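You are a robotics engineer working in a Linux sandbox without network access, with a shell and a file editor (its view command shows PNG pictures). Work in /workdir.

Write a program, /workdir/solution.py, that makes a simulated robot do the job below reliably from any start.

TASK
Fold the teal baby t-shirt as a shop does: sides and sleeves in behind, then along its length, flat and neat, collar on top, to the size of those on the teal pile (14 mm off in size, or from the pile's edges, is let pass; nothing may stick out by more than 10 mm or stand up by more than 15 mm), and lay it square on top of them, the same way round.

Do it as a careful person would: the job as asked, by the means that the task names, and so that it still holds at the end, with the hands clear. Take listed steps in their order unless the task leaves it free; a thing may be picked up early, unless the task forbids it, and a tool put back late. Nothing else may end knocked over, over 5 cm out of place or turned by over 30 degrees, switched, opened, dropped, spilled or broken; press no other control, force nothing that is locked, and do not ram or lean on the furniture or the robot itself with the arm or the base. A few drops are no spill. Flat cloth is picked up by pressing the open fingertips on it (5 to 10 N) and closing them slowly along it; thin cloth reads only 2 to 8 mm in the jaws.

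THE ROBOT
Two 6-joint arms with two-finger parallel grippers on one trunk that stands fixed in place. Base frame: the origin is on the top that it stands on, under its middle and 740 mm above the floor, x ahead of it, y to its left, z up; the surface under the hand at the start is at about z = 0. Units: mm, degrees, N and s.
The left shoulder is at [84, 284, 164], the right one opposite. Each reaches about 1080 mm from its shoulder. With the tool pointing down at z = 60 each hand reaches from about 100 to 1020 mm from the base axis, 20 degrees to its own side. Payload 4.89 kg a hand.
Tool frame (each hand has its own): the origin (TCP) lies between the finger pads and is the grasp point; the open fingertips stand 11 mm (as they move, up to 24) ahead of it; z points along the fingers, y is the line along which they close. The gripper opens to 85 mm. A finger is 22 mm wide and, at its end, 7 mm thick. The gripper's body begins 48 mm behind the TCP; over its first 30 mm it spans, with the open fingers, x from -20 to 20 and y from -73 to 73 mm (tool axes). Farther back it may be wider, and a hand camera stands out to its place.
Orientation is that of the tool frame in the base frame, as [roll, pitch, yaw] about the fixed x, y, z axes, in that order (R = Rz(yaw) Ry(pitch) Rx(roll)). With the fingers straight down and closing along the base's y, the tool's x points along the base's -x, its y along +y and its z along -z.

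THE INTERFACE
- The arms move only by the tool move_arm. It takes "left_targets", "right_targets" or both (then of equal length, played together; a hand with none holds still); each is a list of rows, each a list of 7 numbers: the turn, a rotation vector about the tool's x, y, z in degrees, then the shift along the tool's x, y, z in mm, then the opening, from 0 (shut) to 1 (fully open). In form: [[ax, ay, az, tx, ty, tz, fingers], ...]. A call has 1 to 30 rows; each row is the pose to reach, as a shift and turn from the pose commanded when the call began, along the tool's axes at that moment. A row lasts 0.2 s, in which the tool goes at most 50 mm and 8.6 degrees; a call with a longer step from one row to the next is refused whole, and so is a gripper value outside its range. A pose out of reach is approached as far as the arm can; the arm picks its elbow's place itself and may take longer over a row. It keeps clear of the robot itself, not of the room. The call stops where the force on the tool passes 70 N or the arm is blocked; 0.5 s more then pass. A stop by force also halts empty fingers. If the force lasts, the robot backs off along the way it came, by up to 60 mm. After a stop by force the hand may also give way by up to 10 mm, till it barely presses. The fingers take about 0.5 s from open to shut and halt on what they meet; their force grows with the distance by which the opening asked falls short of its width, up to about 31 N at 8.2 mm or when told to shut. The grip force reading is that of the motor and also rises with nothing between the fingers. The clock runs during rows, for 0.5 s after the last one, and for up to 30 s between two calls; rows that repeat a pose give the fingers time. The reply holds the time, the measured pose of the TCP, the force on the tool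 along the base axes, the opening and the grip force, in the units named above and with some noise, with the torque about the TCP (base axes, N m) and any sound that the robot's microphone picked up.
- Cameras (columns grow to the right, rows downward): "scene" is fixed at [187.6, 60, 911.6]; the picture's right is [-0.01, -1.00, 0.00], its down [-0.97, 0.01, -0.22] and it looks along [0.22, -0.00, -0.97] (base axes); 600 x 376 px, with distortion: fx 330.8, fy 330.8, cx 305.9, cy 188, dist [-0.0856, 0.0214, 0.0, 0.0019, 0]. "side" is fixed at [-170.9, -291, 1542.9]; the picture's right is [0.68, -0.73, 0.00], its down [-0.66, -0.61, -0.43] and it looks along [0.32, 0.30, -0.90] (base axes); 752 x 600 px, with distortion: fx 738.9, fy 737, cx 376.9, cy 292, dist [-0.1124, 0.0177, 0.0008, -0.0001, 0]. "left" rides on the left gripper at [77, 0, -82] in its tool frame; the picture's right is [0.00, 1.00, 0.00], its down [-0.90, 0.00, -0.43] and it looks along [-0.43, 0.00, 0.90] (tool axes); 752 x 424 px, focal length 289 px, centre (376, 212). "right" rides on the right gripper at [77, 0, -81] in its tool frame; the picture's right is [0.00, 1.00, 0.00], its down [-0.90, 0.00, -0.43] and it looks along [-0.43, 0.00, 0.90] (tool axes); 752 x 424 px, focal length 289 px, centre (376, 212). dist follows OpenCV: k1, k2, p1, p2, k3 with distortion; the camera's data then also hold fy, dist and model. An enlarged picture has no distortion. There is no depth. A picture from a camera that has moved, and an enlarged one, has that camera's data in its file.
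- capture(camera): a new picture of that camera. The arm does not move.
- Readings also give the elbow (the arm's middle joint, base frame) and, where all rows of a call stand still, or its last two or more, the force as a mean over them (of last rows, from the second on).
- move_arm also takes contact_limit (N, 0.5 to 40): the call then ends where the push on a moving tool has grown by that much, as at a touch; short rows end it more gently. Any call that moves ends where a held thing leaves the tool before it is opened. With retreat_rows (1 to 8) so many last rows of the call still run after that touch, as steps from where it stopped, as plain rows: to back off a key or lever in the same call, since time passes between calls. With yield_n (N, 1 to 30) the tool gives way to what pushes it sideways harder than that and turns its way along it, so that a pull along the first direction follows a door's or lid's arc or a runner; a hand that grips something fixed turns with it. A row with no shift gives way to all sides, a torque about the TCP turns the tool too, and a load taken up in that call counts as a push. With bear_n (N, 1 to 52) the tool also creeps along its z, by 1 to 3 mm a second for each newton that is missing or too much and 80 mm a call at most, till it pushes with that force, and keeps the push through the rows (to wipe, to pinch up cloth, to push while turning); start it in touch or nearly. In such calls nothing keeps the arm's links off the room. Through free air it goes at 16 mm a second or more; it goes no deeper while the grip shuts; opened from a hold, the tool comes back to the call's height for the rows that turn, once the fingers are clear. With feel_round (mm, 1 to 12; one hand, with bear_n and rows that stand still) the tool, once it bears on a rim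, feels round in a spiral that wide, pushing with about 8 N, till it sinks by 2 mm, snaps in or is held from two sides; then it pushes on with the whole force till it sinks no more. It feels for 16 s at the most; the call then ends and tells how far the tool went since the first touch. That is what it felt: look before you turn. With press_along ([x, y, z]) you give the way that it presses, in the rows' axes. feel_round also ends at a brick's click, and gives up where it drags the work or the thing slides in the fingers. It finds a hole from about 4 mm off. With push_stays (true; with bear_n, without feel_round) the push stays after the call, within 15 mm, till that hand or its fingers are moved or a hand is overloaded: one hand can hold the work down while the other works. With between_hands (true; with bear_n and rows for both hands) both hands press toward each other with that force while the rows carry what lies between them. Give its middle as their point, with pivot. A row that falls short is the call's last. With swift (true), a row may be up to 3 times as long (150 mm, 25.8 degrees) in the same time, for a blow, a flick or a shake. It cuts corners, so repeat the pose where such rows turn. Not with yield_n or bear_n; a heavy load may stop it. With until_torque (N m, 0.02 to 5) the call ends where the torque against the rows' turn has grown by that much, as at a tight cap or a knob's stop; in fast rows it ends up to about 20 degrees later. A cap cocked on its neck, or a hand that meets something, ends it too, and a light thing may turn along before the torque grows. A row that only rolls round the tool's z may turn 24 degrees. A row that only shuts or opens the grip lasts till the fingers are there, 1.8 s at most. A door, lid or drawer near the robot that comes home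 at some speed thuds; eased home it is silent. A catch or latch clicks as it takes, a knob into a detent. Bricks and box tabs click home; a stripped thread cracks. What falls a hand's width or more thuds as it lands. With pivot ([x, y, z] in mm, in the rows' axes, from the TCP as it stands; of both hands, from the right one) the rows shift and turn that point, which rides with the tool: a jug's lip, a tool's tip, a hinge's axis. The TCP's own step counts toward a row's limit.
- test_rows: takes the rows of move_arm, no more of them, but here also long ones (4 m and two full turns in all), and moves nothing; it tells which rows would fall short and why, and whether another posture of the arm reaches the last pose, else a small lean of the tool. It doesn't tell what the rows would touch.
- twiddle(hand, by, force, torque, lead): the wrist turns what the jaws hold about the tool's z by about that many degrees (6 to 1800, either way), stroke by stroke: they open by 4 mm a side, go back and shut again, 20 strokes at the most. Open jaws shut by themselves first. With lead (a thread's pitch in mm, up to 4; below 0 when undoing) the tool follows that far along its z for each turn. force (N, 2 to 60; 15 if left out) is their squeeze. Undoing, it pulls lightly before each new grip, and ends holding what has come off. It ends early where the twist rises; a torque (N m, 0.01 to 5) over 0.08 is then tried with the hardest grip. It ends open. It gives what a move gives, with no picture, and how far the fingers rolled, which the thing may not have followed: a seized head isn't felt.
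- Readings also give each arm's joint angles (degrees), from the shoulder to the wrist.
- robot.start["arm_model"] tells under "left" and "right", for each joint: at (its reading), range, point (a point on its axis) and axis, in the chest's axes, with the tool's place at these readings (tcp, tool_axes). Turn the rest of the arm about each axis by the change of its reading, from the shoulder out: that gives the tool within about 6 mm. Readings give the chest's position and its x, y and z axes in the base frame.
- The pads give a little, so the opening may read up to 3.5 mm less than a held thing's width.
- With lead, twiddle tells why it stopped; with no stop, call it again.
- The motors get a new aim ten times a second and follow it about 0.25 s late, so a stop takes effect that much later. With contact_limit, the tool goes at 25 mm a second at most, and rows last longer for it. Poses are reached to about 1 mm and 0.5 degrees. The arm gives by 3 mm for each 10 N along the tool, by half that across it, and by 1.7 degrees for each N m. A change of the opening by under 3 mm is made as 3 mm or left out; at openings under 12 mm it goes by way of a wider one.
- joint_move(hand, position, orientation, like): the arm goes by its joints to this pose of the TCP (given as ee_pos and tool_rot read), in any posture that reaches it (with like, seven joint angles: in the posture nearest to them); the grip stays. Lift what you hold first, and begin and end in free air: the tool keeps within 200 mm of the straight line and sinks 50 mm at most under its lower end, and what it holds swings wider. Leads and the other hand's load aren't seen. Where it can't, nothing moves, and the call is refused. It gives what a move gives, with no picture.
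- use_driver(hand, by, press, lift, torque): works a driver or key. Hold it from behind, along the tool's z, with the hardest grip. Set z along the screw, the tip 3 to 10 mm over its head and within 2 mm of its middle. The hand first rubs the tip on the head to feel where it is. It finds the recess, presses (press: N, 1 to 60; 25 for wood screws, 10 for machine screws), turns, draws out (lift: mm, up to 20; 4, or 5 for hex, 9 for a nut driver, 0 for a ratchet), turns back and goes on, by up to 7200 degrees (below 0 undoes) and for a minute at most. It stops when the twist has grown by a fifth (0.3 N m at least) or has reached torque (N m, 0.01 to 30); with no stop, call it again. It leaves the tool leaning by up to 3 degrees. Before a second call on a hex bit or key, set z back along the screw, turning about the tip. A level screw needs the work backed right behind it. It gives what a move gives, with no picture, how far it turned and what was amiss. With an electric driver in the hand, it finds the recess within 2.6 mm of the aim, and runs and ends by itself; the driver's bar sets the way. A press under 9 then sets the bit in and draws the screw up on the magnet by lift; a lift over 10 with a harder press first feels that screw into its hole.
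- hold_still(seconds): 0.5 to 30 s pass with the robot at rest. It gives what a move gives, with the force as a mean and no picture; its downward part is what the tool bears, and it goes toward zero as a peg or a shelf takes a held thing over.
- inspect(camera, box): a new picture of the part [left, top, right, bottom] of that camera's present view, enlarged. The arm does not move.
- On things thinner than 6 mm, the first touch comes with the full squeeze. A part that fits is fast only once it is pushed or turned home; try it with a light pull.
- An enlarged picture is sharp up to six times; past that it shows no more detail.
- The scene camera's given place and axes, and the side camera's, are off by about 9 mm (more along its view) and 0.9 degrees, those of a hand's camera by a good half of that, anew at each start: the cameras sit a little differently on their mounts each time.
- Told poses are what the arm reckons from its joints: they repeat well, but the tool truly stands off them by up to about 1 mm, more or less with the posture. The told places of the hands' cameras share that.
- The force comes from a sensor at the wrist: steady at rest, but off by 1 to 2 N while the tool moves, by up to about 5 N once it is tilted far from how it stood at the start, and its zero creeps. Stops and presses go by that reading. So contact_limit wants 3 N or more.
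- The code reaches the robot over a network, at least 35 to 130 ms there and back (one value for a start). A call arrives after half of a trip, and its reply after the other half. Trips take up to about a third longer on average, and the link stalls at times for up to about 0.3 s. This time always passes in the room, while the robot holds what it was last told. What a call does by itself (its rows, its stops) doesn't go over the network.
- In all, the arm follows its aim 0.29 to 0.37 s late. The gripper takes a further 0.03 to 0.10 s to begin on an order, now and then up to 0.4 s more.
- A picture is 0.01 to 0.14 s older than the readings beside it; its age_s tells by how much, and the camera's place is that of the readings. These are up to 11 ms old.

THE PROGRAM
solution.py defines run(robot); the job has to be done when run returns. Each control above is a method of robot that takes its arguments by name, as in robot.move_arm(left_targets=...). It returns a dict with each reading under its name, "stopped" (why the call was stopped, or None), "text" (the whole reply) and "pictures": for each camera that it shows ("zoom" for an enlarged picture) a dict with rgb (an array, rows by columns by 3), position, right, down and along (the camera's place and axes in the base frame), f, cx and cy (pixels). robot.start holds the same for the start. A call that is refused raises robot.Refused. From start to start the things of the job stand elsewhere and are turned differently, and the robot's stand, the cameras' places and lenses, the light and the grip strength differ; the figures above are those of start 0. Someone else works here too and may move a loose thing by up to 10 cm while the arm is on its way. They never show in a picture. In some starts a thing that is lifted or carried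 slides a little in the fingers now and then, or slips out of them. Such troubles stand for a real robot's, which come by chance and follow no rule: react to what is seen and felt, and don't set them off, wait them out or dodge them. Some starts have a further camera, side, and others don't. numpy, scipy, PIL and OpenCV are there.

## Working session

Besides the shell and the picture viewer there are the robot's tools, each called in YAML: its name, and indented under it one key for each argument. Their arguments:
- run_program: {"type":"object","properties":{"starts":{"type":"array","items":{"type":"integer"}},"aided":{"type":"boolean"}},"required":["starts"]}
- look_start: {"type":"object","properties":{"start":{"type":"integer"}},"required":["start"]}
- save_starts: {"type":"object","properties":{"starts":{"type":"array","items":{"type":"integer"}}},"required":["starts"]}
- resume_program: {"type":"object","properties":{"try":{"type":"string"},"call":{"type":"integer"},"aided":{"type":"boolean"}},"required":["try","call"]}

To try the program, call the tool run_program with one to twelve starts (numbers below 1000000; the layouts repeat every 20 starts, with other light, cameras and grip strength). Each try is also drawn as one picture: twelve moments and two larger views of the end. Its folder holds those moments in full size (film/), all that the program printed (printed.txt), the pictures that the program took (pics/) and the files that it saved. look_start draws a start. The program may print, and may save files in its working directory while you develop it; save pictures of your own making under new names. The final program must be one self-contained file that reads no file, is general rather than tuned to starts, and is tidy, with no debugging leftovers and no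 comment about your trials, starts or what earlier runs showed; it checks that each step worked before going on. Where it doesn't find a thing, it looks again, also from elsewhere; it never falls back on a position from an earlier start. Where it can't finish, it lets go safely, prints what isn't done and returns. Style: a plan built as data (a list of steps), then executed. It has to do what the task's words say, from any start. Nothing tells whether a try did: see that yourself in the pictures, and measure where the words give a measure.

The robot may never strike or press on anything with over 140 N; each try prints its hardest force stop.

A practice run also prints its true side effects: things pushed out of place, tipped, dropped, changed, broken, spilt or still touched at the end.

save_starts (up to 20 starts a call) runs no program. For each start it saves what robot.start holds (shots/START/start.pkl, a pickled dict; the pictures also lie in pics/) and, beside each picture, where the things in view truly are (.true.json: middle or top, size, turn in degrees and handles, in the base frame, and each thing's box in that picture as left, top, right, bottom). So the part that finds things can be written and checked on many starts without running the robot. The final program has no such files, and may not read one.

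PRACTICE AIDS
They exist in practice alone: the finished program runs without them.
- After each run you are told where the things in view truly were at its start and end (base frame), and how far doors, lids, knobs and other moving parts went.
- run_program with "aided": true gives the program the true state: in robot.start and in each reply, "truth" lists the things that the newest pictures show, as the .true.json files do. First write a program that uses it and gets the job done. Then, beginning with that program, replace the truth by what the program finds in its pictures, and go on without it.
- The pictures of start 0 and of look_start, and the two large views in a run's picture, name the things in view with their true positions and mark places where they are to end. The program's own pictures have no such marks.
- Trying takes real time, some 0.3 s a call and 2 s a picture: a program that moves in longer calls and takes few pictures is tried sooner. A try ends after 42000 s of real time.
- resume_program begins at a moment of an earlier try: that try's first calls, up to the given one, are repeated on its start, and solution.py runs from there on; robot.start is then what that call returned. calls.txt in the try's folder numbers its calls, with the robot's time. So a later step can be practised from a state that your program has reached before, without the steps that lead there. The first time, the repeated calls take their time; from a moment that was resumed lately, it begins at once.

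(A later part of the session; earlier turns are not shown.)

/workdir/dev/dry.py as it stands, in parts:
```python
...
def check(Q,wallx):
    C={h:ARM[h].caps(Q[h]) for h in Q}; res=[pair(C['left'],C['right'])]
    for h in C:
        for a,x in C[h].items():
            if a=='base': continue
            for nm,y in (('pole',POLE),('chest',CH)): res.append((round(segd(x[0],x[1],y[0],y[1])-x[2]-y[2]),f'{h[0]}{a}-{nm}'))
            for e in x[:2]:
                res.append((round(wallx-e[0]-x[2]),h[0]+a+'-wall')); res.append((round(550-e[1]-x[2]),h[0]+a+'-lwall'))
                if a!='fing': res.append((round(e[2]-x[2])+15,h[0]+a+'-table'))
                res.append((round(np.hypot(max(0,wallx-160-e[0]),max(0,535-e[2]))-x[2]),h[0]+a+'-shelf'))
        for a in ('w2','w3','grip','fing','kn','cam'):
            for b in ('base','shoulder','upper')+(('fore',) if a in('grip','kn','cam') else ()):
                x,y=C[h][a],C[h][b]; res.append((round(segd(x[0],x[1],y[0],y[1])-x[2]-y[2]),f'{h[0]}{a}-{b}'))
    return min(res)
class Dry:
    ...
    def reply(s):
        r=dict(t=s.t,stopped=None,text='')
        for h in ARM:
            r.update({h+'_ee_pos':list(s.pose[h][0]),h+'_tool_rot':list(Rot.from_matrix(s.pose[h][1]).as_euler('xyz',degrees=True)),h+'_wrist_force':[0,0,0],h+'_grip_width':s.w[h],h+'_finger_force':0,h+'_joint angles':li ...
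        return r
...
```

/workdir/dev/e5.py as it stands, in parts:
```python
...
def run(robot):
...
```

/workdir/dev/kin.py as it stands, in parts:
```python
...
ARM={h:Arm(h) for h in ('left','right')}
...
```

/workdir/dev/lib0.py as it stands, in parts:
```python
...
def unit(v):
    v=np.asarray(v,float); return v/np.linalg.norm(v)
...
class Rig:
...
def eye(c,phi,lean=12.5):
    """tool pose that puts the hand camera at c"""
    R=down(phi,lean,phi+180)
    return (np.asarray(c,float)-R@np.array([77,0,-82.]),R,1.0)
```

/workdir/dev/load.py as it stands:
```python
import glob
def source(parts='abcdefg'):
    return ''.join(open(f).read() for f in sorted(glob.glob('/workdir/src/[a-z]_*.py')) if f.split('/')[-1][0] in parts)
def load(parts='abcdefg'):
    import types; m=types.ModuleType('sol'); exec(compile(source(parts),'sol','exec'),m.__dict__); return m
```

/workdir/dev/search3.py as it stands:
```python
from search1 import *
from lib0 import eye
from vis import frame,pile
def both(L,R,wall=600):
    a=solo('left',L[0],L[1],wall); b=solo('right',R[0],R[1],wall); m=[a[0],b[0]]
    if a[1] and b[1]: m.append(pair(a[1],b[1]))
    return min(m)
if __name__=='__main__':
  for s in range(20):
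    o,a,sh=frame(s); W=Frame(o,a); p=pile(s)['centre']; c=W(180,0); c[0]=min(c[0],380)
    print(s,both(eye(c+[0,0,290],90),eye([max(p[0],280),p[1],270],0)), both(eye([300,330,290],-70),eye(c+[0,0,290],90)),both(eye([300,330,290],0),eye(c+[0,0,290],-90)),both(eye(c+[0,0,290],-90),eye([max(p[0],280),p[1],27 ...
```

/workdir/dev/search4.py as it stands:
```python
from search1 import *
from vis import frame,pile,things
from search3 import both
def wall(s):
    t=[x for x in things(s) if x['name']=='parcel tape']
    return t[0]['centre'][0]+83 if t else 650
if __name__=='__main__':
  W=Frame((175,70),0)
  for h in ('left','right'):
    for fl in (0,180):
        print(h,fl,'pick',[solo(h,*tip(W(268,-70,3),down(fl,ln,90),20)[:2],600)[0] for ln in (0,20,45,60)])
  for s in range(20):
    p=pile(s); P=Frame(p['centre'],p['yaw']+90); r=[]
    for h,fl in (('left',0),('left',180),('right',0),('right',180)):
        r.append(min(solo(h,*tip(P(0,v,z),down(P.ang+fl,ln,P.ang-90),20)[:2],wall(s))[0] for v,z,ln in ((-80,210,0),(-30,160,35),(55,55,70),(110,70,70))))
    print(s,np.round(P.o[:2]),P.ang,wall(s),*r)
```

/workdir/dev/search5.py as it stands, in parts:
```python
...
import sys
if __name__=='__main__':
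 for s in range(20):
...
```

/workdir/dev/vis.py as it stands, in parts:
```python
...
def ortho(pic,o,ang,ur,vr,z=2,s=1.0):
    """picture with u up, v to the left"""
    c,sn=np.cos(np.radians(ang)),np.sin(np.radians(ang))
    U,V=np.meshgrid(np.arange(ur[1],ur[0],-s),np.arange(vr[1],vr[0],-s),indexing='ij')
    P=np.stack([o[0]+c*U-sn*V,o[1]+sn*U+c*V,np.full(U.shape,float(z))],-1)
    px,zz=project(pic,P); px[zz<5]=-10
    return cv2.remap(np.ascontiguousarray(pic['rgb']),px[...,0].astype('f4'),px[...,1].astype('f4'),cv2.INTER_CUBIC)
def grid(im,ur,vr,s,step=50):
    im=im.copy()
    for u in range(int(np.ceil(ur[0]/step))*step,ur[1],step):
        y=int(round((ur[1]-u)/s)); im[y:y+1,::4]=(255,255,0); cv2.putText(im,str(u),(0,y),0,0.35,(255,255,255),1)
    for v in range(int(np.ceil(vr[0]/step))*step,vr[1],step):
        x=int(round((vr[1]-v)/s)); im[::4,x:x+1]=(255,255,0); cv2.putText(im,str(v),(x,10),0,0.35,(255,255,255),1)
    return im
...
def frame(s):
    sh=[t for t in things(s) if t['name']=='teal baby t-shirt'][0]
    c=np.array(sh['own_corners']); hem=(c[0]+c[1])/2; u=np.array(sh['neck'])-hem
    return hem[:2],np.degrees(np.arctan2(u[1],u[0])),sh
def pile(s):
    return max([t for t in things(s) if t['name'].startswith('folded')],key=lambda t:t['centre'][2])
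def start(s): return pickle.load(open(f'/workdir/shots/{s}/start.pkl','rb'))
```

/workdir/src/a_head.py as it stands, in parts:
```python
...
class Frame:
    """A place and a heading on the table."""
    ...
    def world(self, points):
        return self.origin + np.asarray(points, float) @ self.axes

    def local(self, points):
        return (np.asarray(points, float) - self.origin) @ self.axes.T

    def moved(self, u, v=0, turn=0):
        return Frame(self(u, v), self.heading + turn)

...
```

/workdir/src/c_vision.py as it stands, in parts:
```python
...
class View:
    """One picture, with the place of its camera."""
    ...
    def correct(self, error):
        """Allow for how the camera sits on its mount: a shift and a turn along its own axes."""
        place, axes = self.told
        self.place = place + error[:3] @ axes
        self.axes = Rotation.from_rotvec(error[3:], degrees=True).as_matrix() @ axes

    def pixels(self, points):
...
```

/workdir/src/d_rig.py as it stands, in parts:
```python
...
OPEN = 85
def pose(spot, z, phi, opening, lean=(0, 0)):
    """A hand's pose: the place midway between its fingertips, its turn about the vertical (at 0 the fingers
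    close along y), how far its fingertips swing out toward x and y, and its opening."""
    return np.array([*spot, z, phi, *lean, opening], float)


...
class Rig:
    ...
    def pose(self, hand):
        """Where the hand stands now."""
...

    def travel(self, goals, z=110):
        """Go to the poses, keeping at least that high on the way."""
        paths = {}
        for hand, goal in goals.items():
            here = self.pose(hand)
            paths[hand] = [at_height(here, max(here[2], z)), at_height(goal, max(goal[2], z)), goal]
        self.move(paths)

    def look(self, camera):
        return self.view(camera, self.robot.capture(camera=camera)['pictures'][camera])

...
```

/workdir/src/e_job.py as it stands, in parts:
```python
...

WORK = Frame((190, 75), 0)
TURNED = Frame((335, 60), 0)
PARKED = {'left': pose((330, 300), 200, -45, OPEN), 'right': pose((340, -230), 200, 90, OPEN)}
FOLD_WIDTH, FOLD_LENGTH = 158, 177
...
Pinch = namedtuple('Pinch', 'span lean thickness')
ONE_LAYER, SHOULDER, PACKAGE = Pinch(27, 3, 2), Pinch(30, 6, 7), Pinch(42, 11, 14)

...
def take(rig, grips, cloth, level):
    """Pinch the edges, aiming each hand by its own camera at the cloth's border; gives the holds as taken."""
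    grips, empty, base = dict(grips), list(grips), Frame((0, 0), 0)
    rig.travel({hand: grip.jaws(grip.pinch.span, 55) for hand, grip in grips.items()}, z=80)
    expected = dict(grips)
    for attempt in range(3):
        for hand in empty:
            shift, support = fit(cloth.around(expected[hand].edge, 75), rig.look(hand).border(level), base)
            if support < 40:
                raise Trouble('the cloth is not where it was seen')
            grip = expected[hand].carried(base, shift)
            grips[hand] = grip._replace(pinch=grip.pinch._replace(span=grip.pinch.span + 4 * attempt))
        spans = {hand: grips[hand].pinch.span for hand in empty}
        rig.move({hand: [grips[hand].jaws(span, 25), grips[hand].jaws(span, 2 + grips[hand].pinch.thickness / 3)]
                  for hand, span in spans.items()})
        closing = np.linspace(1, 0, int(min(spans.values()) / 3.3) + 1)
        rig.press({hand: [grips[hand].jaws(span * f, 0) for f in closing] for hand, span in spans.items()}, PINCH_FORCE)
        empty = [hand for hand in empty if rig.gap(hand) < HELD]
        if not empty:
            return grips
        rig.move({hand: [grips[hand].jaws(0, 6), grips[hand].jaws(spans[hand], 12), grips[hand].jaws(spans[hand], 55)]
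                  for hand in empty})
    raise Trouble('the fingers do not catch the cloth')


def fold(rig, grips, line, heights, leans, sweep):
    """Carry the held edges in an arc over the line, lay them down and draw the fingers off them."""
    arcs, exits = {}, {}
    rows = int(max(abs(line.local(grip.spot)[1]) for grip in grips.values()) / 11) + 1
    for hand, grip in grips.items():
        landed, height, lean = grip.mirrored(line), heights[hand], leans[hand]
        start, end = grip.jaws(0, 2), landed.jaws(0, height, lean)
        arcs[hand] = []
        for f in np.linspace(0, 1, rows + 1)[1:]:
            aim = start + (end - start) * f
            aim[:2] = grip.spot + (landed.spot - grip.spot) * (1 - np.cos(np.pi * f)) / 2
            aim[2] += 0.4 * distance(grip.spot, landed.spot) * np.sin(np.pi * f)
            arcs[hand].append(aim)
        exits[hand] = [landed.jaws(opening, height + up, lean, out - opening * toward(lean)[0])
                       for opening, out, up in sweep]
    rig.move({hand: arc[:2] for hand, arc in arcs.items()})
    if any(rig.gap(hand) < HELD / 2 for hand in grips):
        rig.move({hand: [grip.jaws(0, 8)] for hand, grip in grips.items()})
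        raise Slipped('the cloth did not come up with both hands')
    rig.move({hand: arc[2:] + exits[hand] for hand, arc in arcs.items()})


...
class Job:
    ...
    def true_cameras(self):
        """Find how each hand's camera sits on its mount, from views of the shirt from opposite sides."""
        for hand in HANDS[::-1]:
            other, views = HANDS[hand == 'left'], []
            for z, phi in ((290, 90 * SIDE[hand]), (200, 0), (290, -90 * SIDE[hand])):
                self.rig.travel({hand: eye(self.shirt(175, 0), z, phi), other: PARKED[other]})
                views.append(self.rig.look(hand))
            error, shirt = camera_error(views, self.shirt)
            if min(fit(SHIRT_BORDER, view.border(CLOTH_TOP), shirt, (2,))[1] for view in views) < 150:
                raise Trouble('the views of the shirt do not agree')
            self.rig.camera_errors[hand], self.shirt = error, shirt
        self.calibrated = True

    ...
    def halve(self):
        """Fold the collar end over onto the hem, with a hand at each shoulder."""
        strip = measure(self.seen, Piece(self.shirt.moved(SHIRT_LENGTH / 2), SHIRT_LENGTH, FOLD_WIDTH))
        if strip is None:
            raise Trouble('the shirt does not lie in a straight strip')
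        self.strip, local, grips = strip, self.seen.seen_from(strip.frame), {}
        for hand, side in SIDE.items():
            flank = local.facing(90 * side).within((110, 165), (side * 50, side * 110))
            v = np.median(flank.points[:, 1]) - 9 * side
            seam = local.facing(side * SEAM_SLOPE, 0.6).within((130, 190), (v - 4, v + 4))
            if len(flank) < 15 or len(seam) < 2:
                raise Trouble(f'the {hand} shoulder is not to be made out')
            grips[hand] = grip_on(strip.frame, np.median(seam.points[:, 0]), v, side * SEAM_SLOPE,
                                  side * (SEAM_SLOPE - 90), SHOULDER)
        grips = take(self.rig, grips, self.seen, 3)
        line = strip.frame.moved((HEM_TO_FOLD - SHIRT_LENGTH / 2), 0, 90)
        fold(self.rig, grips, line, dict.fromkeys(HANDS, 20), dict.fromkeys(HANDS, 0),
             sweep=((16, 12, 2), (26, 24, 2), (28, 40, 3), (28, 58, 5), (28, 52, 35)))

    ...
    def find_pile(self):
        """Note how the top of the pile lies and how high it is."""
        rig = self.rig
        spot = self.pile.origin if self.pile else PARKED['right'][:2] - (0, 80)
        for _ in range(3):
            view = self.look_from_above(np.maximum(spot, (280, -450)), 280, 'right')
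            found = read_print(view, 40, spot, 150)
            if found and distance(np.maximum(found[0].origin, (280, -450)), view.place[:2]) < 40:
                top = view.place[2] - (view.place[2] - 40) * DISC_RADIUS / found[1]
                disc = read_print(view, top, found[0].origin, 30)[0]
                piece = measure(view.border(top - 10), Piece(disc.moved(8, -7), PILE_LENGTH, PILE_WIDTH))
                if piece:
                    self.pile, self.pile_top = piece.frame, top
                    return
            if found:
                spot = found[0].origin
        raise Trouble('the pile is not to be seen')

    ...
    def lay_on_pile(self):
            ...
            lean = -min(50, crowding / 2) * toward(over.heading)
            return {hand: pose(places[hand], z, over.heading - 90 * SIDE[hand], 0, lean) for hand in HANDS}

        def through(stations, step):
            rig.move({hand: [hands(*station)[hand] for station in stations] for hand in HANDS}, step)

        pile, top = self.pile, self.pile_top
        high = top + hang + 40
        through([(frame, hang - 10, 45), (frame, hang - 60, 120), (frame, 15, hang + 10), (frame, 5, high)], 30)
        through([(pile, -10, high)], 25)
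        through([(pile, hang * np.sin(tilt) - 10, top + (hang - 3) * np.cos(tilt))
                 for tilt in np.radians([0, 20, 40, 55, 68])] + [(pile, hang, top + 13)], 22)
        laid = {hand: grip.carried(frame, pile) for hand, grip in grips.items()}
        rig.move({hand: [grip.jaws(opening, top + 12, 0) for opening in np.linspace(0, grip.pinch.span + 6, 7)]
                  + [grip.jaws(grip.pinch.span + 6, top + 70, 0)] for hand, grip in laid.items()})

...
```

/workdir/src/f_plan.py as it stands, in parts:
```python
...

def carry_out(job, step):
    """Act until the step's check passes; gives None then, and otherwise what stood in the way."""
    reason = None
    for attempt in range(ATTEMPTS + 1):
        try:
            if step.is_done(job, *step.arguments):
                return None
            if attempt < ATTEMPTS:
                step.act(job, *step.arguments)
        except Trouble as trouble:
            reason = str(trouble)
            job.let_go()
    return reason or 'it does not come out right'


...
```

```bash
cd /workdir/dev; cat > fake.py <<'EOF'
"""dry run of the whole program: IK + clearances + drawn pictures"""
import sys,cv2,numpy as np,inspect as insp
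from dry import *
from load import load
def clip(poly,n,c):
    out=[]
    for a,b in zip(poly,np.roll(poly,-1,0)):
        da,db=a@n-c,b@n-c
        if da<=0: out.append(a)
        if da*db<0: out.append(a+(b-a)*da/(da-db))
    return np.array(out)
CIRC=np.array([[np.cos(t),np.sin(t)] for t in np.linspace(0,6.283,40)])
RECT=lambda a,b,c,d:np.array([[a,c],[b,c],[b,d],[a,d]],float)
TEAL=(70,105,103); WOOD=(200,160,125); CREAM=(200,185,160)
class Fake(Dry):
    def __init__(s,k,S,pile_at=None):
        super().__init__(k); s.S=S; o,a,_=frame(k); s.F=S.Frame(o,a); s.stage='flat'; s.tags=[]
        p=pile(k%20); s.P=pile_at or S.Frame(p['centre'][:2],p['yaw']+90); rng=np.random.default_rng(k)
        s.err={h:rng.normal(size=6)*[3,3,3,.3,.3,.3] for h in ARM}; s.bear=0; s.start['pictures']={c:s.draw(c,p) for c,p in s.start['pictures'].items()}
    def shapes(s):
        S=s.S; F=s.F; P=s.P; out=[(P.world(RECT(-84,84,-76,76)),30,TEAL),(P.world(CIRC*36+(-8,7)),40,CREAM),(P.world(RECT(-66,-56,-25,39)),40,(130,140,130))]
        poly=S.SHIRT
        if s.stage!='flat': poly=clip(poly,np.array([0,1]),79)
        if s.stage not in('flat','half'): poly=clip(poly,np.array([0,-1]),79)
        if s.stage in('flat','half','strip'): return [(F.world(poly),1.5,TEAL)]+out
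        z=8 if s.stage=='pack' else 48
        return out+[(F.world(clip(poly,np.array([-1,0]),-181)-(270,0)),z,TEAL),(F.world(RECT(-89,80,-79,79)),z,TEAL),(F.world(CIRC*35+(-4,0)),z+12,CREAM),(F.world(RECT(-62,-52,-32,32)),z+12,(130,140,130))]
    def draw(s,cam,pic):
        pic=dict(pic); V=s.S.View(pic)
        if cam in ARM: V.correct(s.err[cam])
        H,W=V.rgb.shape[:2]; im=np.full((H*2,W*2,3),WOOD,np.uint8)
        for pts,z,c in s.shapes():
            pts=np.vstack([np.linspace(a,b,8) for a,b in zip(pts,np.roll(pts,-1,0))])
            P3=np.c_[pts,np.full(len(pts),z)]; ok=(P3-V.place)@V.axes[2]>20
            if ok.sum()>2: cv2.fillPoly(im,[np.round((V.pixels(P3[ok])*2+0.5)*8).astype(np.int32)],c,shift=3)
        pic['rgb']=cv2.resize(im,(W,H),interpolation=cv2.INTER_AREA); return pic
    def capture(s,camera):
        pic=dict(s.start['pictures'][camera])
        if camera in ARM:
            p,R=s.pose[camera]; pic.update(position=p+R@[77,0,-82],right=R@[0,1,0],down=R@unit([-0.9,0,-0.43]),along=R@unit([-0.43,0,0.9]))
        return dict(s.reply(),pictures={camera:s.draw(camera,pic)})
    def reply(s):
        r=super().reply()
        for h in ARM: r[h+'_grip_width']=max(s.w[h],2.5); r[h+'_wrist_force']=[0,0,s.bear]
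        return r
    def move_arm(s,**kw):
        s.bear=kw.get('bear_n',0); s.tags.append('/'.join(f.function for f in insp.stack(0)[1:5] if f.filename=='sol' and f.function not in('move','carry_out','run')))
        return super().move_arm(**kw)
def dry(k,over={},pile_at=None,verbose=False,lim=8,hook=None):
    S=load(); S.__dict__.update({a:(b(S) if callable(b) else b) for a,b in over.items()}); R=Fake(k,S,pile_at and S.Frame(*pile_at))
    if hook: hook(S,R)
    f0,p0,l0=S.fold,S.Rig.press,S.take
    def fold(*a,**kw):
        f0(*a,**kw); R.stage={'flat':'half','half':'strip','strip':'pack'}[R.stage]
        if R.stage=='pack': R.F=R.F.moved(86,0,180)
    def press(self,paths,*a,**kw):
        p0(self,paths,*a,**kw); P=list(paths.values())
        if P[0][-1][6]>50:
            a,b=(S.Frame(np.mean([p[i][:2] for p in P],0),P[0][i][3]) for i in (0,-1))
            R.F=S.Frame(b.world(a.local(R.F.origin)),R.F.heading+b.heading-a.heading)
    def take(*a,**kw):
        r=l0(*a,**kw)
        if R.stage=='pack': R.stage='piled'; R.F=R.P
        return r
    S.fold,S.Rig.press,S.take=fold,press,take
    j0=S.Job.__init__
    def init(self,r): j0(self,r); R.job=self
    S.Job.__init__=init
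    S.run(R); bad=[]
    for n,(t,m) in enumerate(zip(R.tags,R.out)):
        if verbose: print(n,t,m)
        if m[0]<lim and (not bad or bad[-1][2:4]!=m[:2]): bad.append((n,t)+m)
    return R,bad
if __name__=='__main__':
    for k in map(int,sys.argv[1:]):
        R,bad=dry(k,verbose=len(sys.argv)==2)
        print(k,R.wall,round(R.t),bad,flush=True)
        if len(sys.argv)==2:
            for h in ARM: print(np.round(R.err[h],2),np.round(R.job.rig.camera_errors[h],2))
            print(R.job.pile.origin,R.job.pile.heading,R.job.pile_top,R.P.origin,R.P.heading)
EOF
time python fake.py 4
```

```text
The shirt lies folded on the pile.
0 travel/place_shirt (0, 'lw1-lwall', '1/14')
1 place_shirt (34, 'lw2-upper', '3/3')
2 press/place_shirt (34, 'lw2-upper', '1/4')
3 press/place_shirt (34, 'lw2-upper', '1/14')
4 place_shirt (68, 'lelbow-lwall', '3/3')
5 travel/true_cameras (57, 'lelbow-lwall', '11/25')
6 travel/true_cameras (61, 'rw3-shelf', '3/14')
7 travel/true_cameras (30, 'Lw2-Rw3', '13/14')
8 travel/true_cameras (30, 'Lw2-Rw3', '1/19')
9 travel/true_cameras (47, 'lelbow-lwall', '1/14')
10 travel/true_cameras (60, 'lw3-shelf', '11/14')
11 travel/take (44, 'Lshoulder-Rgrip', '17/17')
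12 take/fold_side (41, 'Lshoulder-Rw3', '2/2')
13 press/take (41, 'Lshoulder-Rw3', '1/4')
14 press/take (41, 'Lshoulder-Rw3', '1/9')
15 fold/fold_side (58, 'Lcam-Rcam', '2/2')
16 fold/fold_side (12, 'Lw2-Rw3', '13/14')
17 travel/look_from_above/side_is_in (-5, 'Lcam-Rcam', '3/16')
18 travel/take (32, 'Lcam-Rcam', '11/14')
19 take/fold_side (59, 'Lcam-Rcam', '1/2')
20 press/take (59, 'Lcam-Rcam', '1/4')
21 press/take (59, 'Lcam-Rcam', '1/9')
22 fold/fold_side (55, 'Lcam-Rcam', '2/2')
23 fold/fold_side (20, 'Lupper-Rw3', '13/14')
24 travel/look_from_above/side_is_in (38, 'Lcam-Rcam', '1/20')
25 travel/take (8, 'lw3-wall', '9/9')
26 take/halve (7, 'rw3-wall', '1/2')
27 press/take (7, 'rw3-wall', '1/4')
28 press/take (7, 'rw3-wall', '1/10')
29 fold/halve (26, 'lw3-wall', '1/2')
30 fold/halve (-9, 'lelbow-lwall', '17/17')
31 travel/look_from_above/find_package (-26, 'lelbow-lwall', '1/10')
32 travel/turn_round (20, 'lelbow-lwall', '13/25')
33 press/turn_round (68, 'lshoulder-lwall', '1/4')
34 press/turn_round (68, 'lshoulder-lwall', '1/23')
35 travel/look_from_above/find_package (32, 'lelbow-lwall', '5/10')
36 travel/look_from_above/find_pile (32, 'lelbow-lwall', '5/9')
37 travel/look_from_above/find_pile (68, 'lshoulder-lwall', '1/4')
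38 travel/take (44, 'Lw2-Rw2', '9/9')
39 take/lay_on_pile (45, 'Lw2-Rw2', '1/2')
40 press/take (45, 'Lw2-Rw2', '1/4')
41 press/take (45, 'Lw2-Rw2', '1/13')
42 through/lay_on_pile (-14, 'lelbow-lwall', '11/11')
43 through/lay_on_pile (-1, 'lelbow-lwall', '1/16')
44 through/lay_on_pile (7, 'Lfing-Rshoulder', '1/13')
45 lay_on_pile (33, 'Lw2-Rw2', '1/9')
46 travel/look_from_above/is_on_pile (33, 'lelbow-lwall', '11/15')
4 600.0 121 [(0, 'travel/place_shirt', 0, 'lw1-lwall', '1/14'), (17, 'travel/look_from_above/side_is_in', -5, 'Lcam-Rcam', '3/16'), (26, 'take/halve', 7, 'rw3-wall', '1/2'), (30, 'fold/halve', -9, 'lelbow-lwall', '17/17'), (31, 'travel/look_from_above/find_package', -26, 'lelbow-lwall', '1/10'), (42, 'through/lay_on_pile', -14, 'lelbow-lwall', '11/11'), (43, 'through/lay_on_pile', -1, 'lelbow-lwall', '1/16'), (44, 'through/lay_on_pile', 7, 'Lfing-Rshoulder', '1/13')]
[-1.96 -0.52  4.99  0.2  -0.49 -0.  ] [-1.93 -0.49  5.27  0.17 -0.47 -0.05]
[-1.87  0.45 -4.82  0.07  0.07  0.47] [-1.72  0.42 -4.51  0.05  0.19  0.04]
[ 287.0092957  -335.07014686] -1.4806169409220091 40.46328240047737 [ 287. -335.] -1.0
real	0m16.187s
user	0m16.748s
sys	0m0.417s
```

```bash
cd /workdir/src; python - <<'EOF'
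s=open('e_job.py').read()
s=s.replace("""            for z, phi in ((290, 90 * SIDE[hand]), (200, 0), (290, -90 * SIDE[hand])):
                self.rig.travel({hand: eye(self.shirt(175, 0), z, phi), other: PARKED[other]})""","""            for u, z, phi in ((230, 290, 90 * SIDE[hand]), (175, 200, 0), (130, 290, -90 * SIDE[hand])):
                self.rig.travel({hand: eye(self.shirt(u, 0), z, phi), other: PARKED[other]})""")
s=s.replace("TURNED = Frame((335, 60), 0)","TURNED = Frame((335, 25), 0)")
s=s.replace("through([(frame, hang - 10, 45), (frame, hang - 60, 120), (frame, 15, hang + 10), (frame, 5, high)], 30)","through([(frame, hang - 10, 45), (frame, hang - 45, 110), (frame, hang - 65, high)], 30)")
open('e_job.py','w').write(s)
EOF
cd /workdir/dev; cat > s6.py <<'EOF'
import sys
from fake import *
def short(S,R): S.PLAN[:]=S.PLAN[:6]
for w in eval(sys.argv[1]):
    R,bad=dry(4,{'WORK':lambda S:S.Frame(w[:2],w[2])},hook=short,lim=15)
    print(w,[(b[0],b[1].split('/')[-1])+b[2:] for b in bad[1:]],flush=True)
EOF
python s6.py "[(190,25,15),(190,45,10),(195,10,20),(180,30,12)]" | grep -v '^The' > /tmp/o1 & python s6.py "[(190,30,0),(200,40,15),(185,55,5),(200,20,10)]" | grep -v '^The'; wait; cat /tmp/o1
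```

```text
(190, 30, 0) [(16, 'fold_side', 14, 'Lcam-Rcam', '13/14'), (17, 'side_is_in', -5, 'Lcam-Rcam', '3/16'), (25, 'take', 7, 'rw3-wall', '9/9'), (31, 'find_package', 1, 'lelbow-lwall', '1/9')]
(200, 40, 15) [(16, 'fold_side', 14, 'Lcam-Rcam', '13/14'), (17, 'side_is_in', 2, 'Lcam-Rcam', '3/18'), (23, 'fold_side', 14, 'lw2-shoulder', '13/14'), (25, 'take', -11, 'rw3-wall', '11/11'), (26, 'halve', -12, 'rw3-wall', '1/2'), (29, 'halve', 8, 'rw3-wall', '1/2'), (30, 'halve', 11, 'lelbow-lwall', '17/17'), (31, 'find_package', -8, 'lelbow-lwall', '1/9')]
(185, 55, 5) [(16, 'fold_side', 14, 'Lcam-Rcam', '13/14'), (17, 'side_is_in', -3, 'Lcam-Rcam', '3/17'), (25, 'take', 7, 'rw3-wall', '10/10'), (26, 'halve', 6, 'rw3-wall', '1/2'), (30, 'halve', -3, 'lelbow-lwall', '17/17'), (31, 'find_package', -22, 'lelbow-lwall', '1/9')]
(200, 20, 10) [(16, 'fold_side', 14, 'Lcam-Rcam', '13/14'), (17, 'side_is_in', 0, 'Lcam-Rcam', '3/17'), (25, 'take', -11, 'rw3-wall', '10/10'), (29, 'halve', 8, 'rw3-wall', '1/2'), (31, 'find_package', 8, 'lelbow-lwall', '1/8')]
(190, 25, 15) [(16, 'fold_side', 14, 'Lcam-Rcam', '13/14'), (17, 'side_is_in', 1, 'Lcam-Rcam', '3/18'), (23, 'fold_side', 13, 'lw2-shoulder', '14/14'), (25, 'take', -1, 'rw3-wall', '10/10'), (26, 'halve', -2, 'rw3-wall', '1/2'), (31, 'find_package', -2, 'lelbow-lwall', '1/9')]
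(190, 45, 10) [(16, 'fold_side', 14, 'Lcam-Rcam', '13/14'), (17, 'side_is_in', -1, 'Lcam-Rcam', '3/17'), (25, 'take', -1, 'rw3-wall', '10/10'), (30, 'halve', 4, 'lelbow-lwall', '17/17'), (31, 'find_package', -15, 'lelbow-lwall', '1/9')]
Stopped: the left shoulder is not to be made out. Not done: fold the shirt along its length; turn it the same way round as the pile.
(195, 10, 20) [(16, 'fold_side', 14, 'Lcam-Rcam', '13/14'), (17, 'side_is_in', 3, 'Lcam-Rcam', '3/18'), (23, 'fold_side', 2, 'lw2-shoulder', '14/14'), (24, 'side_is_in', 5, 'lw2-shoulder', '1/22')]
(180, 30, 12) [(16, 'fold_side', 14, 'Lcam-Rcam', '13/14'), (17, 'side_is_in', -1, 'Lcam-Rcam', '3/17'), (25, 'take', 9, 'rw3-wall', '10/10'), (26, 'halve', 8, 'rw3-wall', '1/2'), (30, 'halve', 11, 'lelbow-lwall', '17/17'), (31, 'find_package', -10, 'lelbow-lwall', '1/9')]
numpy/_core/fromnumeric.py:3860: RuntimeWarning: Mean of empty slice.
  return _methods._mean(a, axis=axis, dtype=dtype,
numpy/_core/_methods.py:144: RuntimeWarning: invalid value encountered in scalar divide
  ret = ret.dtype.type(ret / rcount)
```

```bash
cd /workdir/dev; python -c "
from search4 import wall
print([(k,wall(k)) for k in range(20)])
import pickle,glob,cv2,numpy as np
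from vis import *
ims=[]
for f in sorted(glob.glob('/workdir/runs/006_start4/my_*.pkl')):
    if any(x in f for x in ('start_left','start_right','strip_left','pack_left')):
        p=pickle.load(open(f,'rb')); print(f,np.round(p['position']))
        ims.append(grid(ortho(p,(0,0),0,(400,700),(-400,500),z=0,s=1),(400,700),(-400,500),1,50))
cv2.imwrite('/workdir/view/a.png',np.vstack(ims)[:,:,::-1])
"
```

```text
[(0, 650.0), (1, 650.0), (2, 650.0), (3, 750.0), (4, 600.0), (5, 650.0), (6, 650.0), (7, 750.0), (8, 650.0), (9, 650.0), (10, 650.0), (11, 650.0), (12, 750.0), (13, 700.0), (14, 700.0), (15, 750.0), (16, 700.0), (17, 650.0), (18, 650.0), (19, 650.0)]
/workdir/runs/006_start4/my_01_start_left.pkl [318. 111. 270.]
/workdir/runs/006_start4/my_02_start_right.pkl [ 287. -334.  249.]
/workdir/runs/006_start4/my_16_strip_left.pkl [341.  60. 267.]
/workdir/runs/006_start4/my_23_pack_left.pkl [377.  56. 268.]
```

View /workdir/view/a.png

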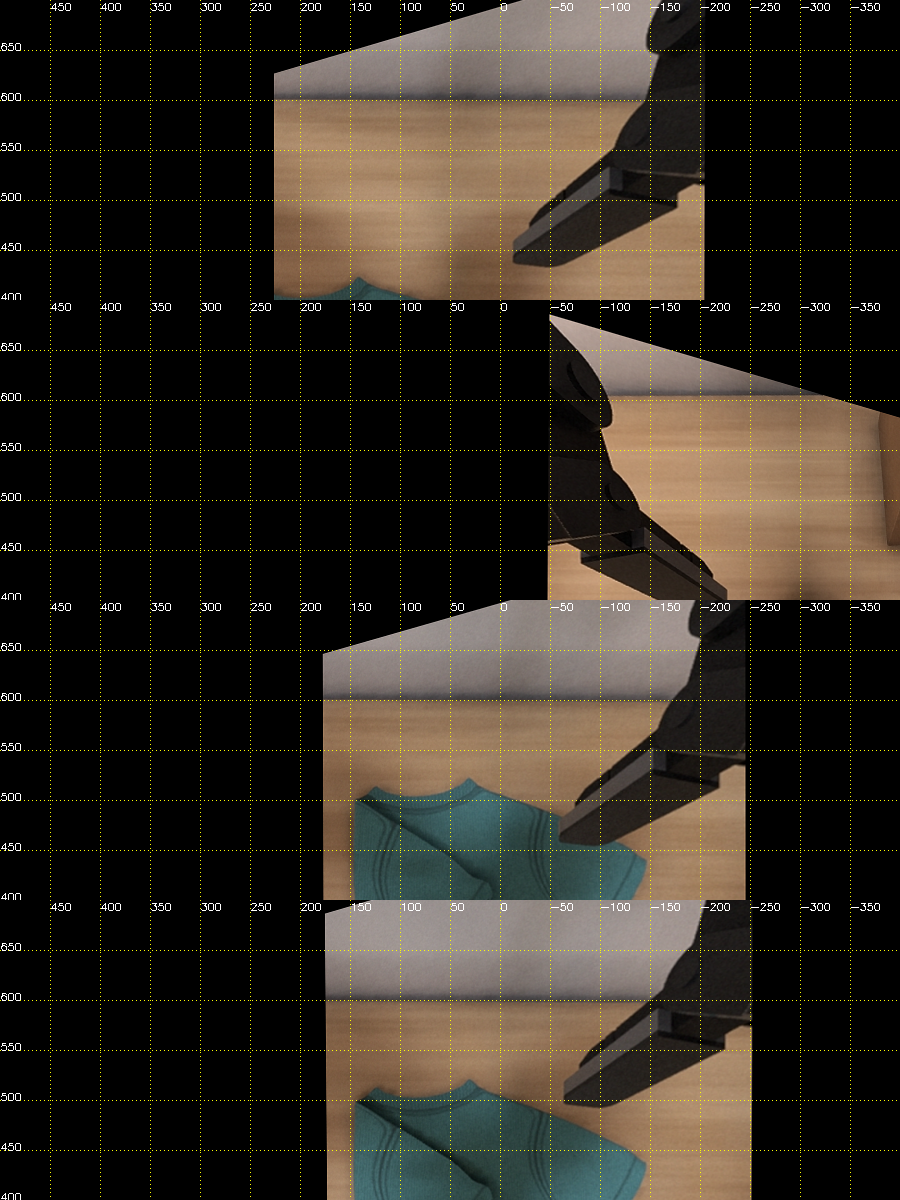

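```bash
cd /workdir/dev; python -c "
import cv2,numpy as np
from vis import *
ims=[]
for k in range(20):
    P=start(k)['pictures']; p=P.get('side',P['scene'])
    im=grid(ortho(p,(0,0),0,(-200,900),(-1000,700),z=0,s=3.6),(-200,900),(-1000,700),3.6,200); cv2.putText(im,str(k),(30,40),0,0.8,(255,0,0),2); ims.append(im)
cv2.imwrite('/workdir/view/a.png',np.vstack([np.hstack(ims[i:i+4]) for i in range(0,20,4)])[:,:,::-1])
"
```

```text
(no output)
```

View /workdir/view/a.png

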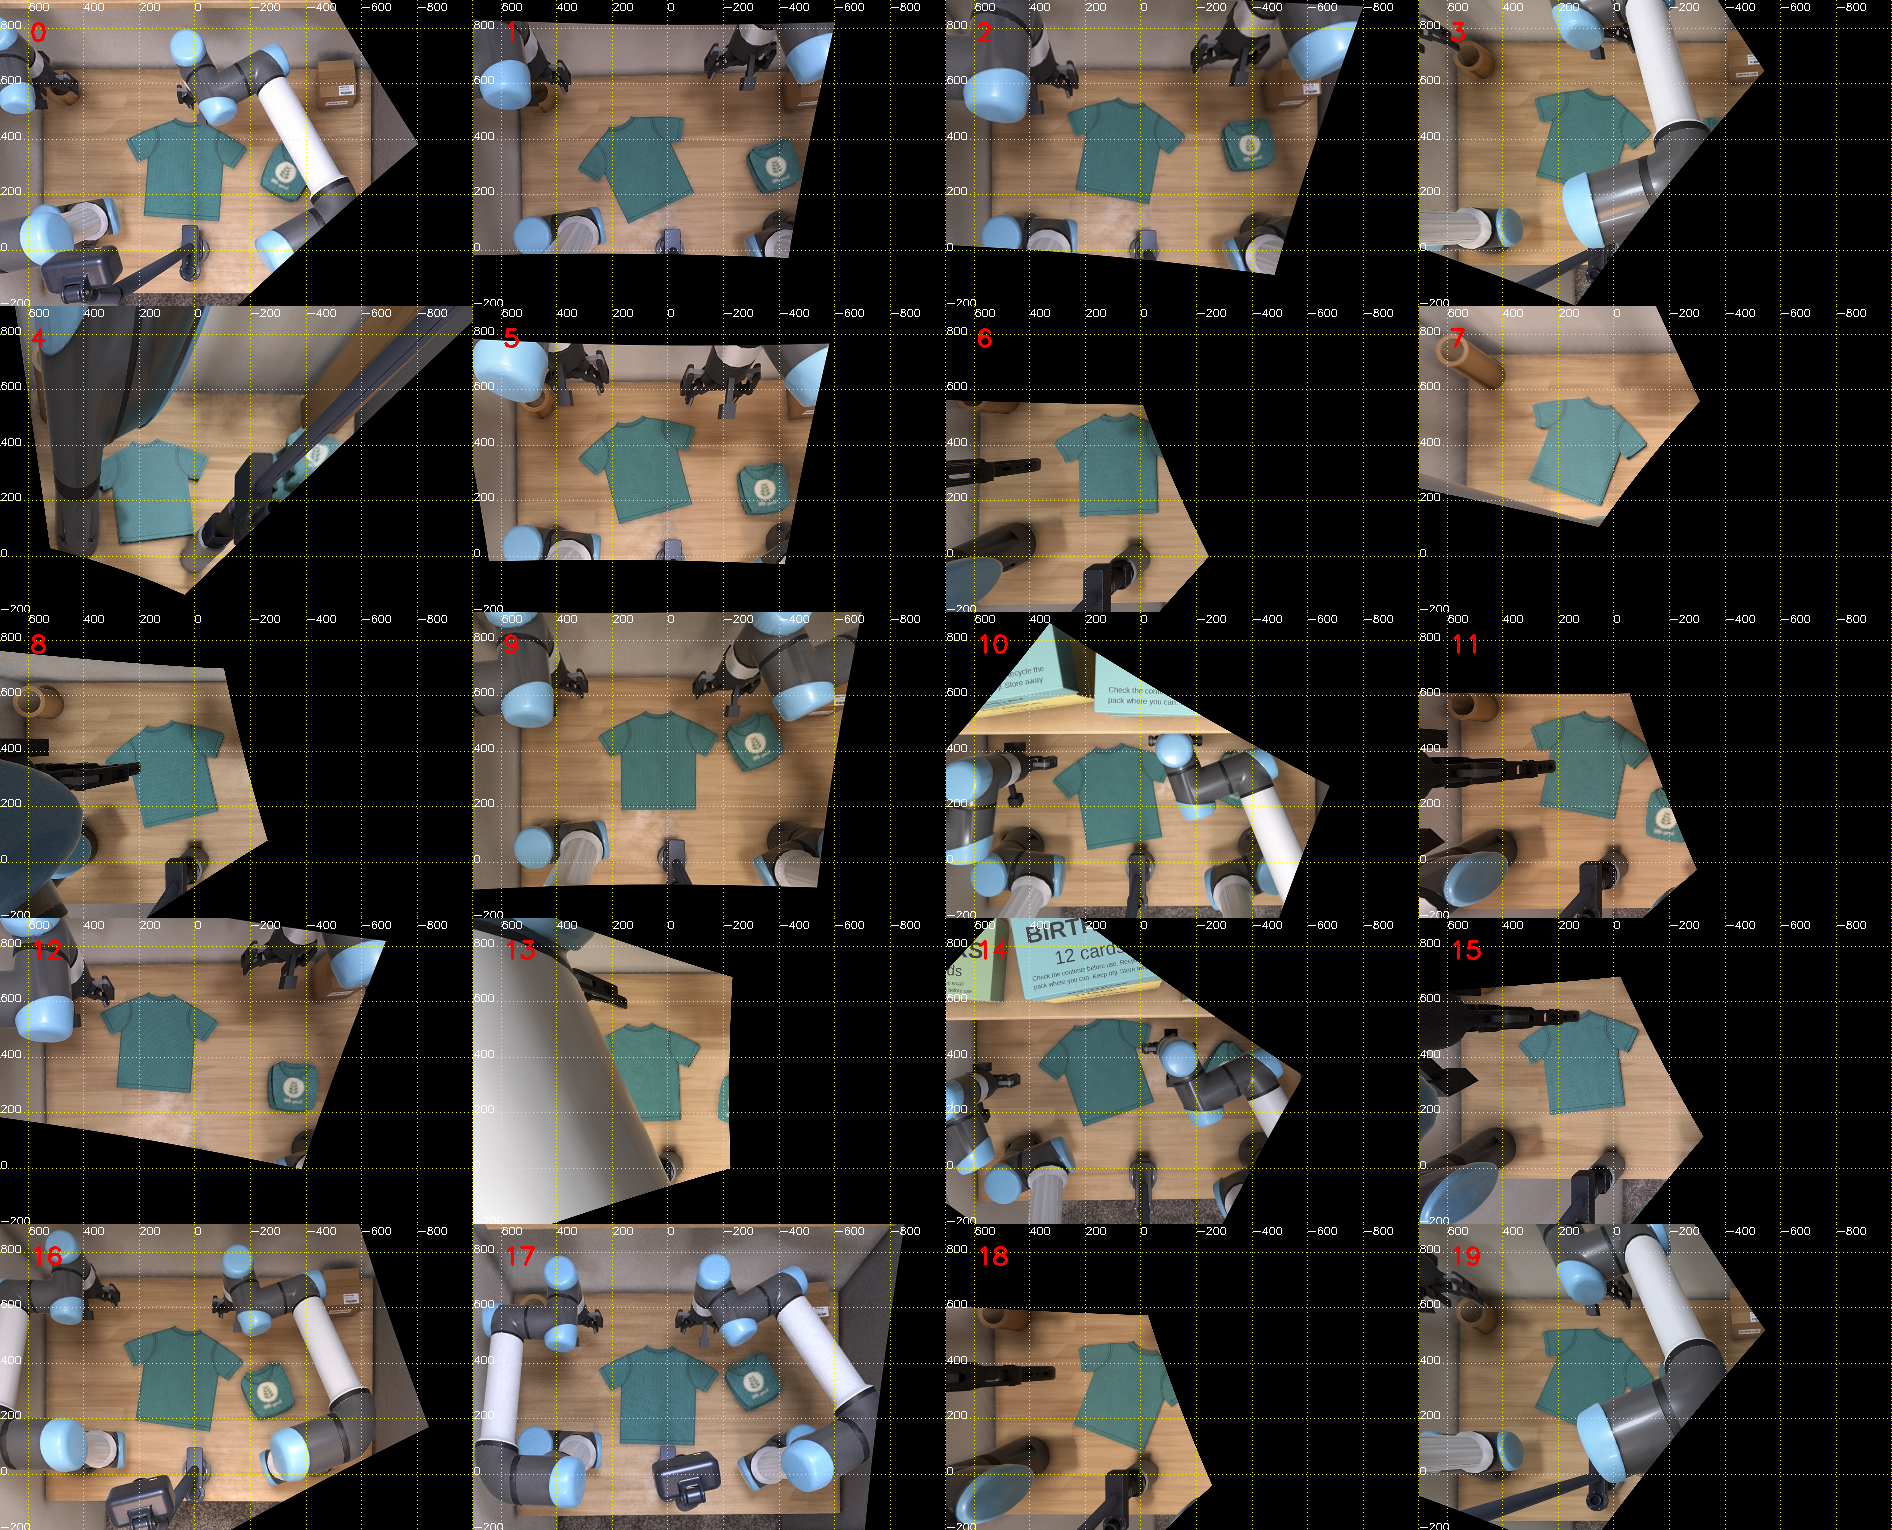

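```bash
cd /workdir/dev; python - <<'EOF'
s=open('dry.py').read()
s=s.replace("res.append((round(550-e[1]-x[2]),h[0]+a+'-lwall'))","res.append((round(550-e[1]-x[2]),h[0]+a+'-lwall')); res.append((round(650+e[1]-x[2]),h[0]+a+'-rwall')); res.append((round(np.linalg.norm([max(0,wallx-150-e[0]),max(0,e[1]+430),max(0,e[2]-80)])-x[2]),h[0]+a+'-parcel'))")
open('dry.py','w').write(s)
s=open('../src/d_rig.py').read()
s=s.replace("def travel(self, goals, z=110):","def travel(self, goals, z=55):")
open('../src/d_rig.py','w').write(s)
s=open('../src/e_job.py').read()
s=s.replace("'right': pose((340, -230), 200, 90, OPEN)","'right': pose((260, -220), 200, 90, OPEN)")
s=s.replace("for hand, grip in grips.items()}, z=80)","for hand, grip in grips.items()})")
s=s.replace("Pinch(30, 6, 7)","Pinch(30, 4, 7)")
s=s.replace("(28, 40, 3), (28, 58, 5), (28, 52, 35))","(28, 40, 3), (28, 56, 4), (28, 50, 20), (28, 20, 32))")
s=s.replace("PARKED['right'][:2] - (0, 80)","np.array([310, -310])")
open('../src/e_job.py','w').write(s)
EOF
python s6.py "[(178,40,6),(178,30,6),(178,45,10)]" 2>&1| grep -v '^The' > /tmp/o1 & python s6.py "[(178,35,3),(182,35,8),(175,30,10)]" 2>&1 | grep -v '^The'; wait; cat /tmp/o1
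```

```text
(178, 35, 3) [(16, 'fold_side', 14, 'Lcam-Rcam', '13/14'), (17, 'side_is_in', 9, 'Lcam-Rcam', '3/15')]
(182, 35, 8) [(16, 'fold_side', 14, 'Lcam-Rcam', '13/14'), (17, 'side_is_in', 11, 'Lcam-Rcam', '3/16')]
(175, 30, 10) [(16, 'fold_side', 14, 'Lcam-Rcam', '13/14'), (17, 'side_is_in', 11, 'Lcam-Rcam', '3/16')]
(178, 40, 6) [(16, 'fold_side', 14, 'Lcam-Rcam', '13/14'), (17, 'side_is_in', 9, 'Lcam-Rcam', '3/16')]
(178, 30, 6) [(16, 'fold_side', 14, 'Lcam-Rcam', '13/14'), (17, 'side_is_in', 9, 'Lcam-Rcam', '3/16')]
(178, 45, 10) [(16, 'fold_side', 14, 'Lcam-Rcam', '13/14'), (17, 'side_is_in', 13, 'Lcam-Rcam', '3/16'), (23, 'fold_side', 14, 'lw2-shoulder', '13/14'), (30, 'halve', 12, 'lelbow-lwall', '17/18')]
```

```bash
cd /workdir/dev; sed -i 's/WORK = Frame((190, 75), 0)/WORK = Frame((178, 40), 6)/' ../src/e_job.py; export OMP_NUM_THREADS=1 OPENBLAS_NUM_THREADS=1; python fake.py 0 1 2 3 4 5 6 7 8 9 2>&1 | grep -v '^The' > /tmp/o1 & python fake.py 10 11 12 13 14 15 16 17 18 19 2>&1 | grep -v '^The' > /tmp/o2; wait; cat /tmp/o1 /tmp/o2
```

```text
0 650.0 118 [(42, 'through/lay_on_pile', -7, 'rfing-shoulder', '14/14'), (43, 'through/lay_on_pile', -21, 'rfing-shoulder', '1/13')]
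1 650.0 121 [(0, 'travel/place_shirt', -11, 'rw2-shelf', '1/16'), (44, 'through/lay_on_pile', -8, 'Lw2-Rw1', '9/14'), (45, 'lay_on_pile', 2, 'Lw2-Rw1', '1/9')]
2 650.0 119 [(0, 'travel/place_shirt', -9, 'rw2-shelf', '1/15')]
3 750.0 120 [(0, 'travel/place_shirt', 4, 'rw3-shelf', '1/15'), (43, 'through/lay_on_pile', -999, 'left unreachable')]
4 600.0 119 [(0, 'travel/place_shirt', 0, 'lw1-lwall', '1/14'), (43, 'through/lay_on_pile', 7, 'Lfing-Rshoulder', '1/13')]
5 650.0 118 [(42, 'through/lay_on_pile', -8, 'Lfing-Rshoulder', '16/16'), (43, 'through/lay_on_pile', -22, 'Lfing-Rshoulder', '1/13')]
6 650.0 119 [(0, 'travel/place_shirt', 3, 'lw3-shelf', '1/14'), (43, 'through/lay_on_pile', -5, 'Lfing-Rshoulder', '17/17'), (44, 'through/lay_on_pile', -18, 'Lfing-Rshoulder', '1/14')]
7 750.0 119 [(0, 'travel/place_shirt', 1, 'rw3-shelf', '1/16')]
8 650.0 118 [(0, 'travel/place_shirt', 3, 'lw1-lwall', '1/15'), (43, 'through/lay_on_pile', 0, 'Lfing-Rshoulder', '1/13')]
9 650.0 118 [(0, 'travel/place_shirt', -10, 'rw3-shelf', '1/14'), (43, 'through/lay_on_pile', 5, 'Lw2-Rw1', '15/15')]
10 650.0 118 [(0, 'travel/place_shirt', -6, 'lelbow-lwall', '15/15')]
11 650.0 119 [(0, 'travel/place_shirt', -5, 'lw2-shelf', '1/15'), (43, 'through/lay_on_pile', -19, 'rfing-shoulder', '13/13'), (44, 'through/lay_on_pile', -40, 'rfing-shoulder', '3/13')]
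12 750.0 119 [(0, 'travel/place_shirt', 3, 'rw2-shelf', '1/14'), (43, 'through/lay_on_pile', 7, 'Lfing-Rshoulder', '1/13')]
13 700.0 118 [(43, 'through/lay_on_pile', -5, 'rfing-shoulder', '13/13'), (44, 'through/lay_on_pile', -19, 'rfing-shoulder', '1/13')]
14 700.0 119 []
15 750.0 119 [(0, 'travel/place_shirt', -9, 'lw3-shelf', '1/14'), (43, 'through/lay_on_pile', -999, 'left unreachable')]
16 700.0 118 []
17 650.0 118 [(43, 'through/lay_on_pile', -1, 'Lw2-Rw1', '5/13')]
18 650.0 119 [(0, 'travel/place_shirt', -10, 'lw3-shelf', '1/16')]
19 650.0 118 [(0, 'travel/place_shirt', -11, 'lw3-shelf', '1/16')]
```

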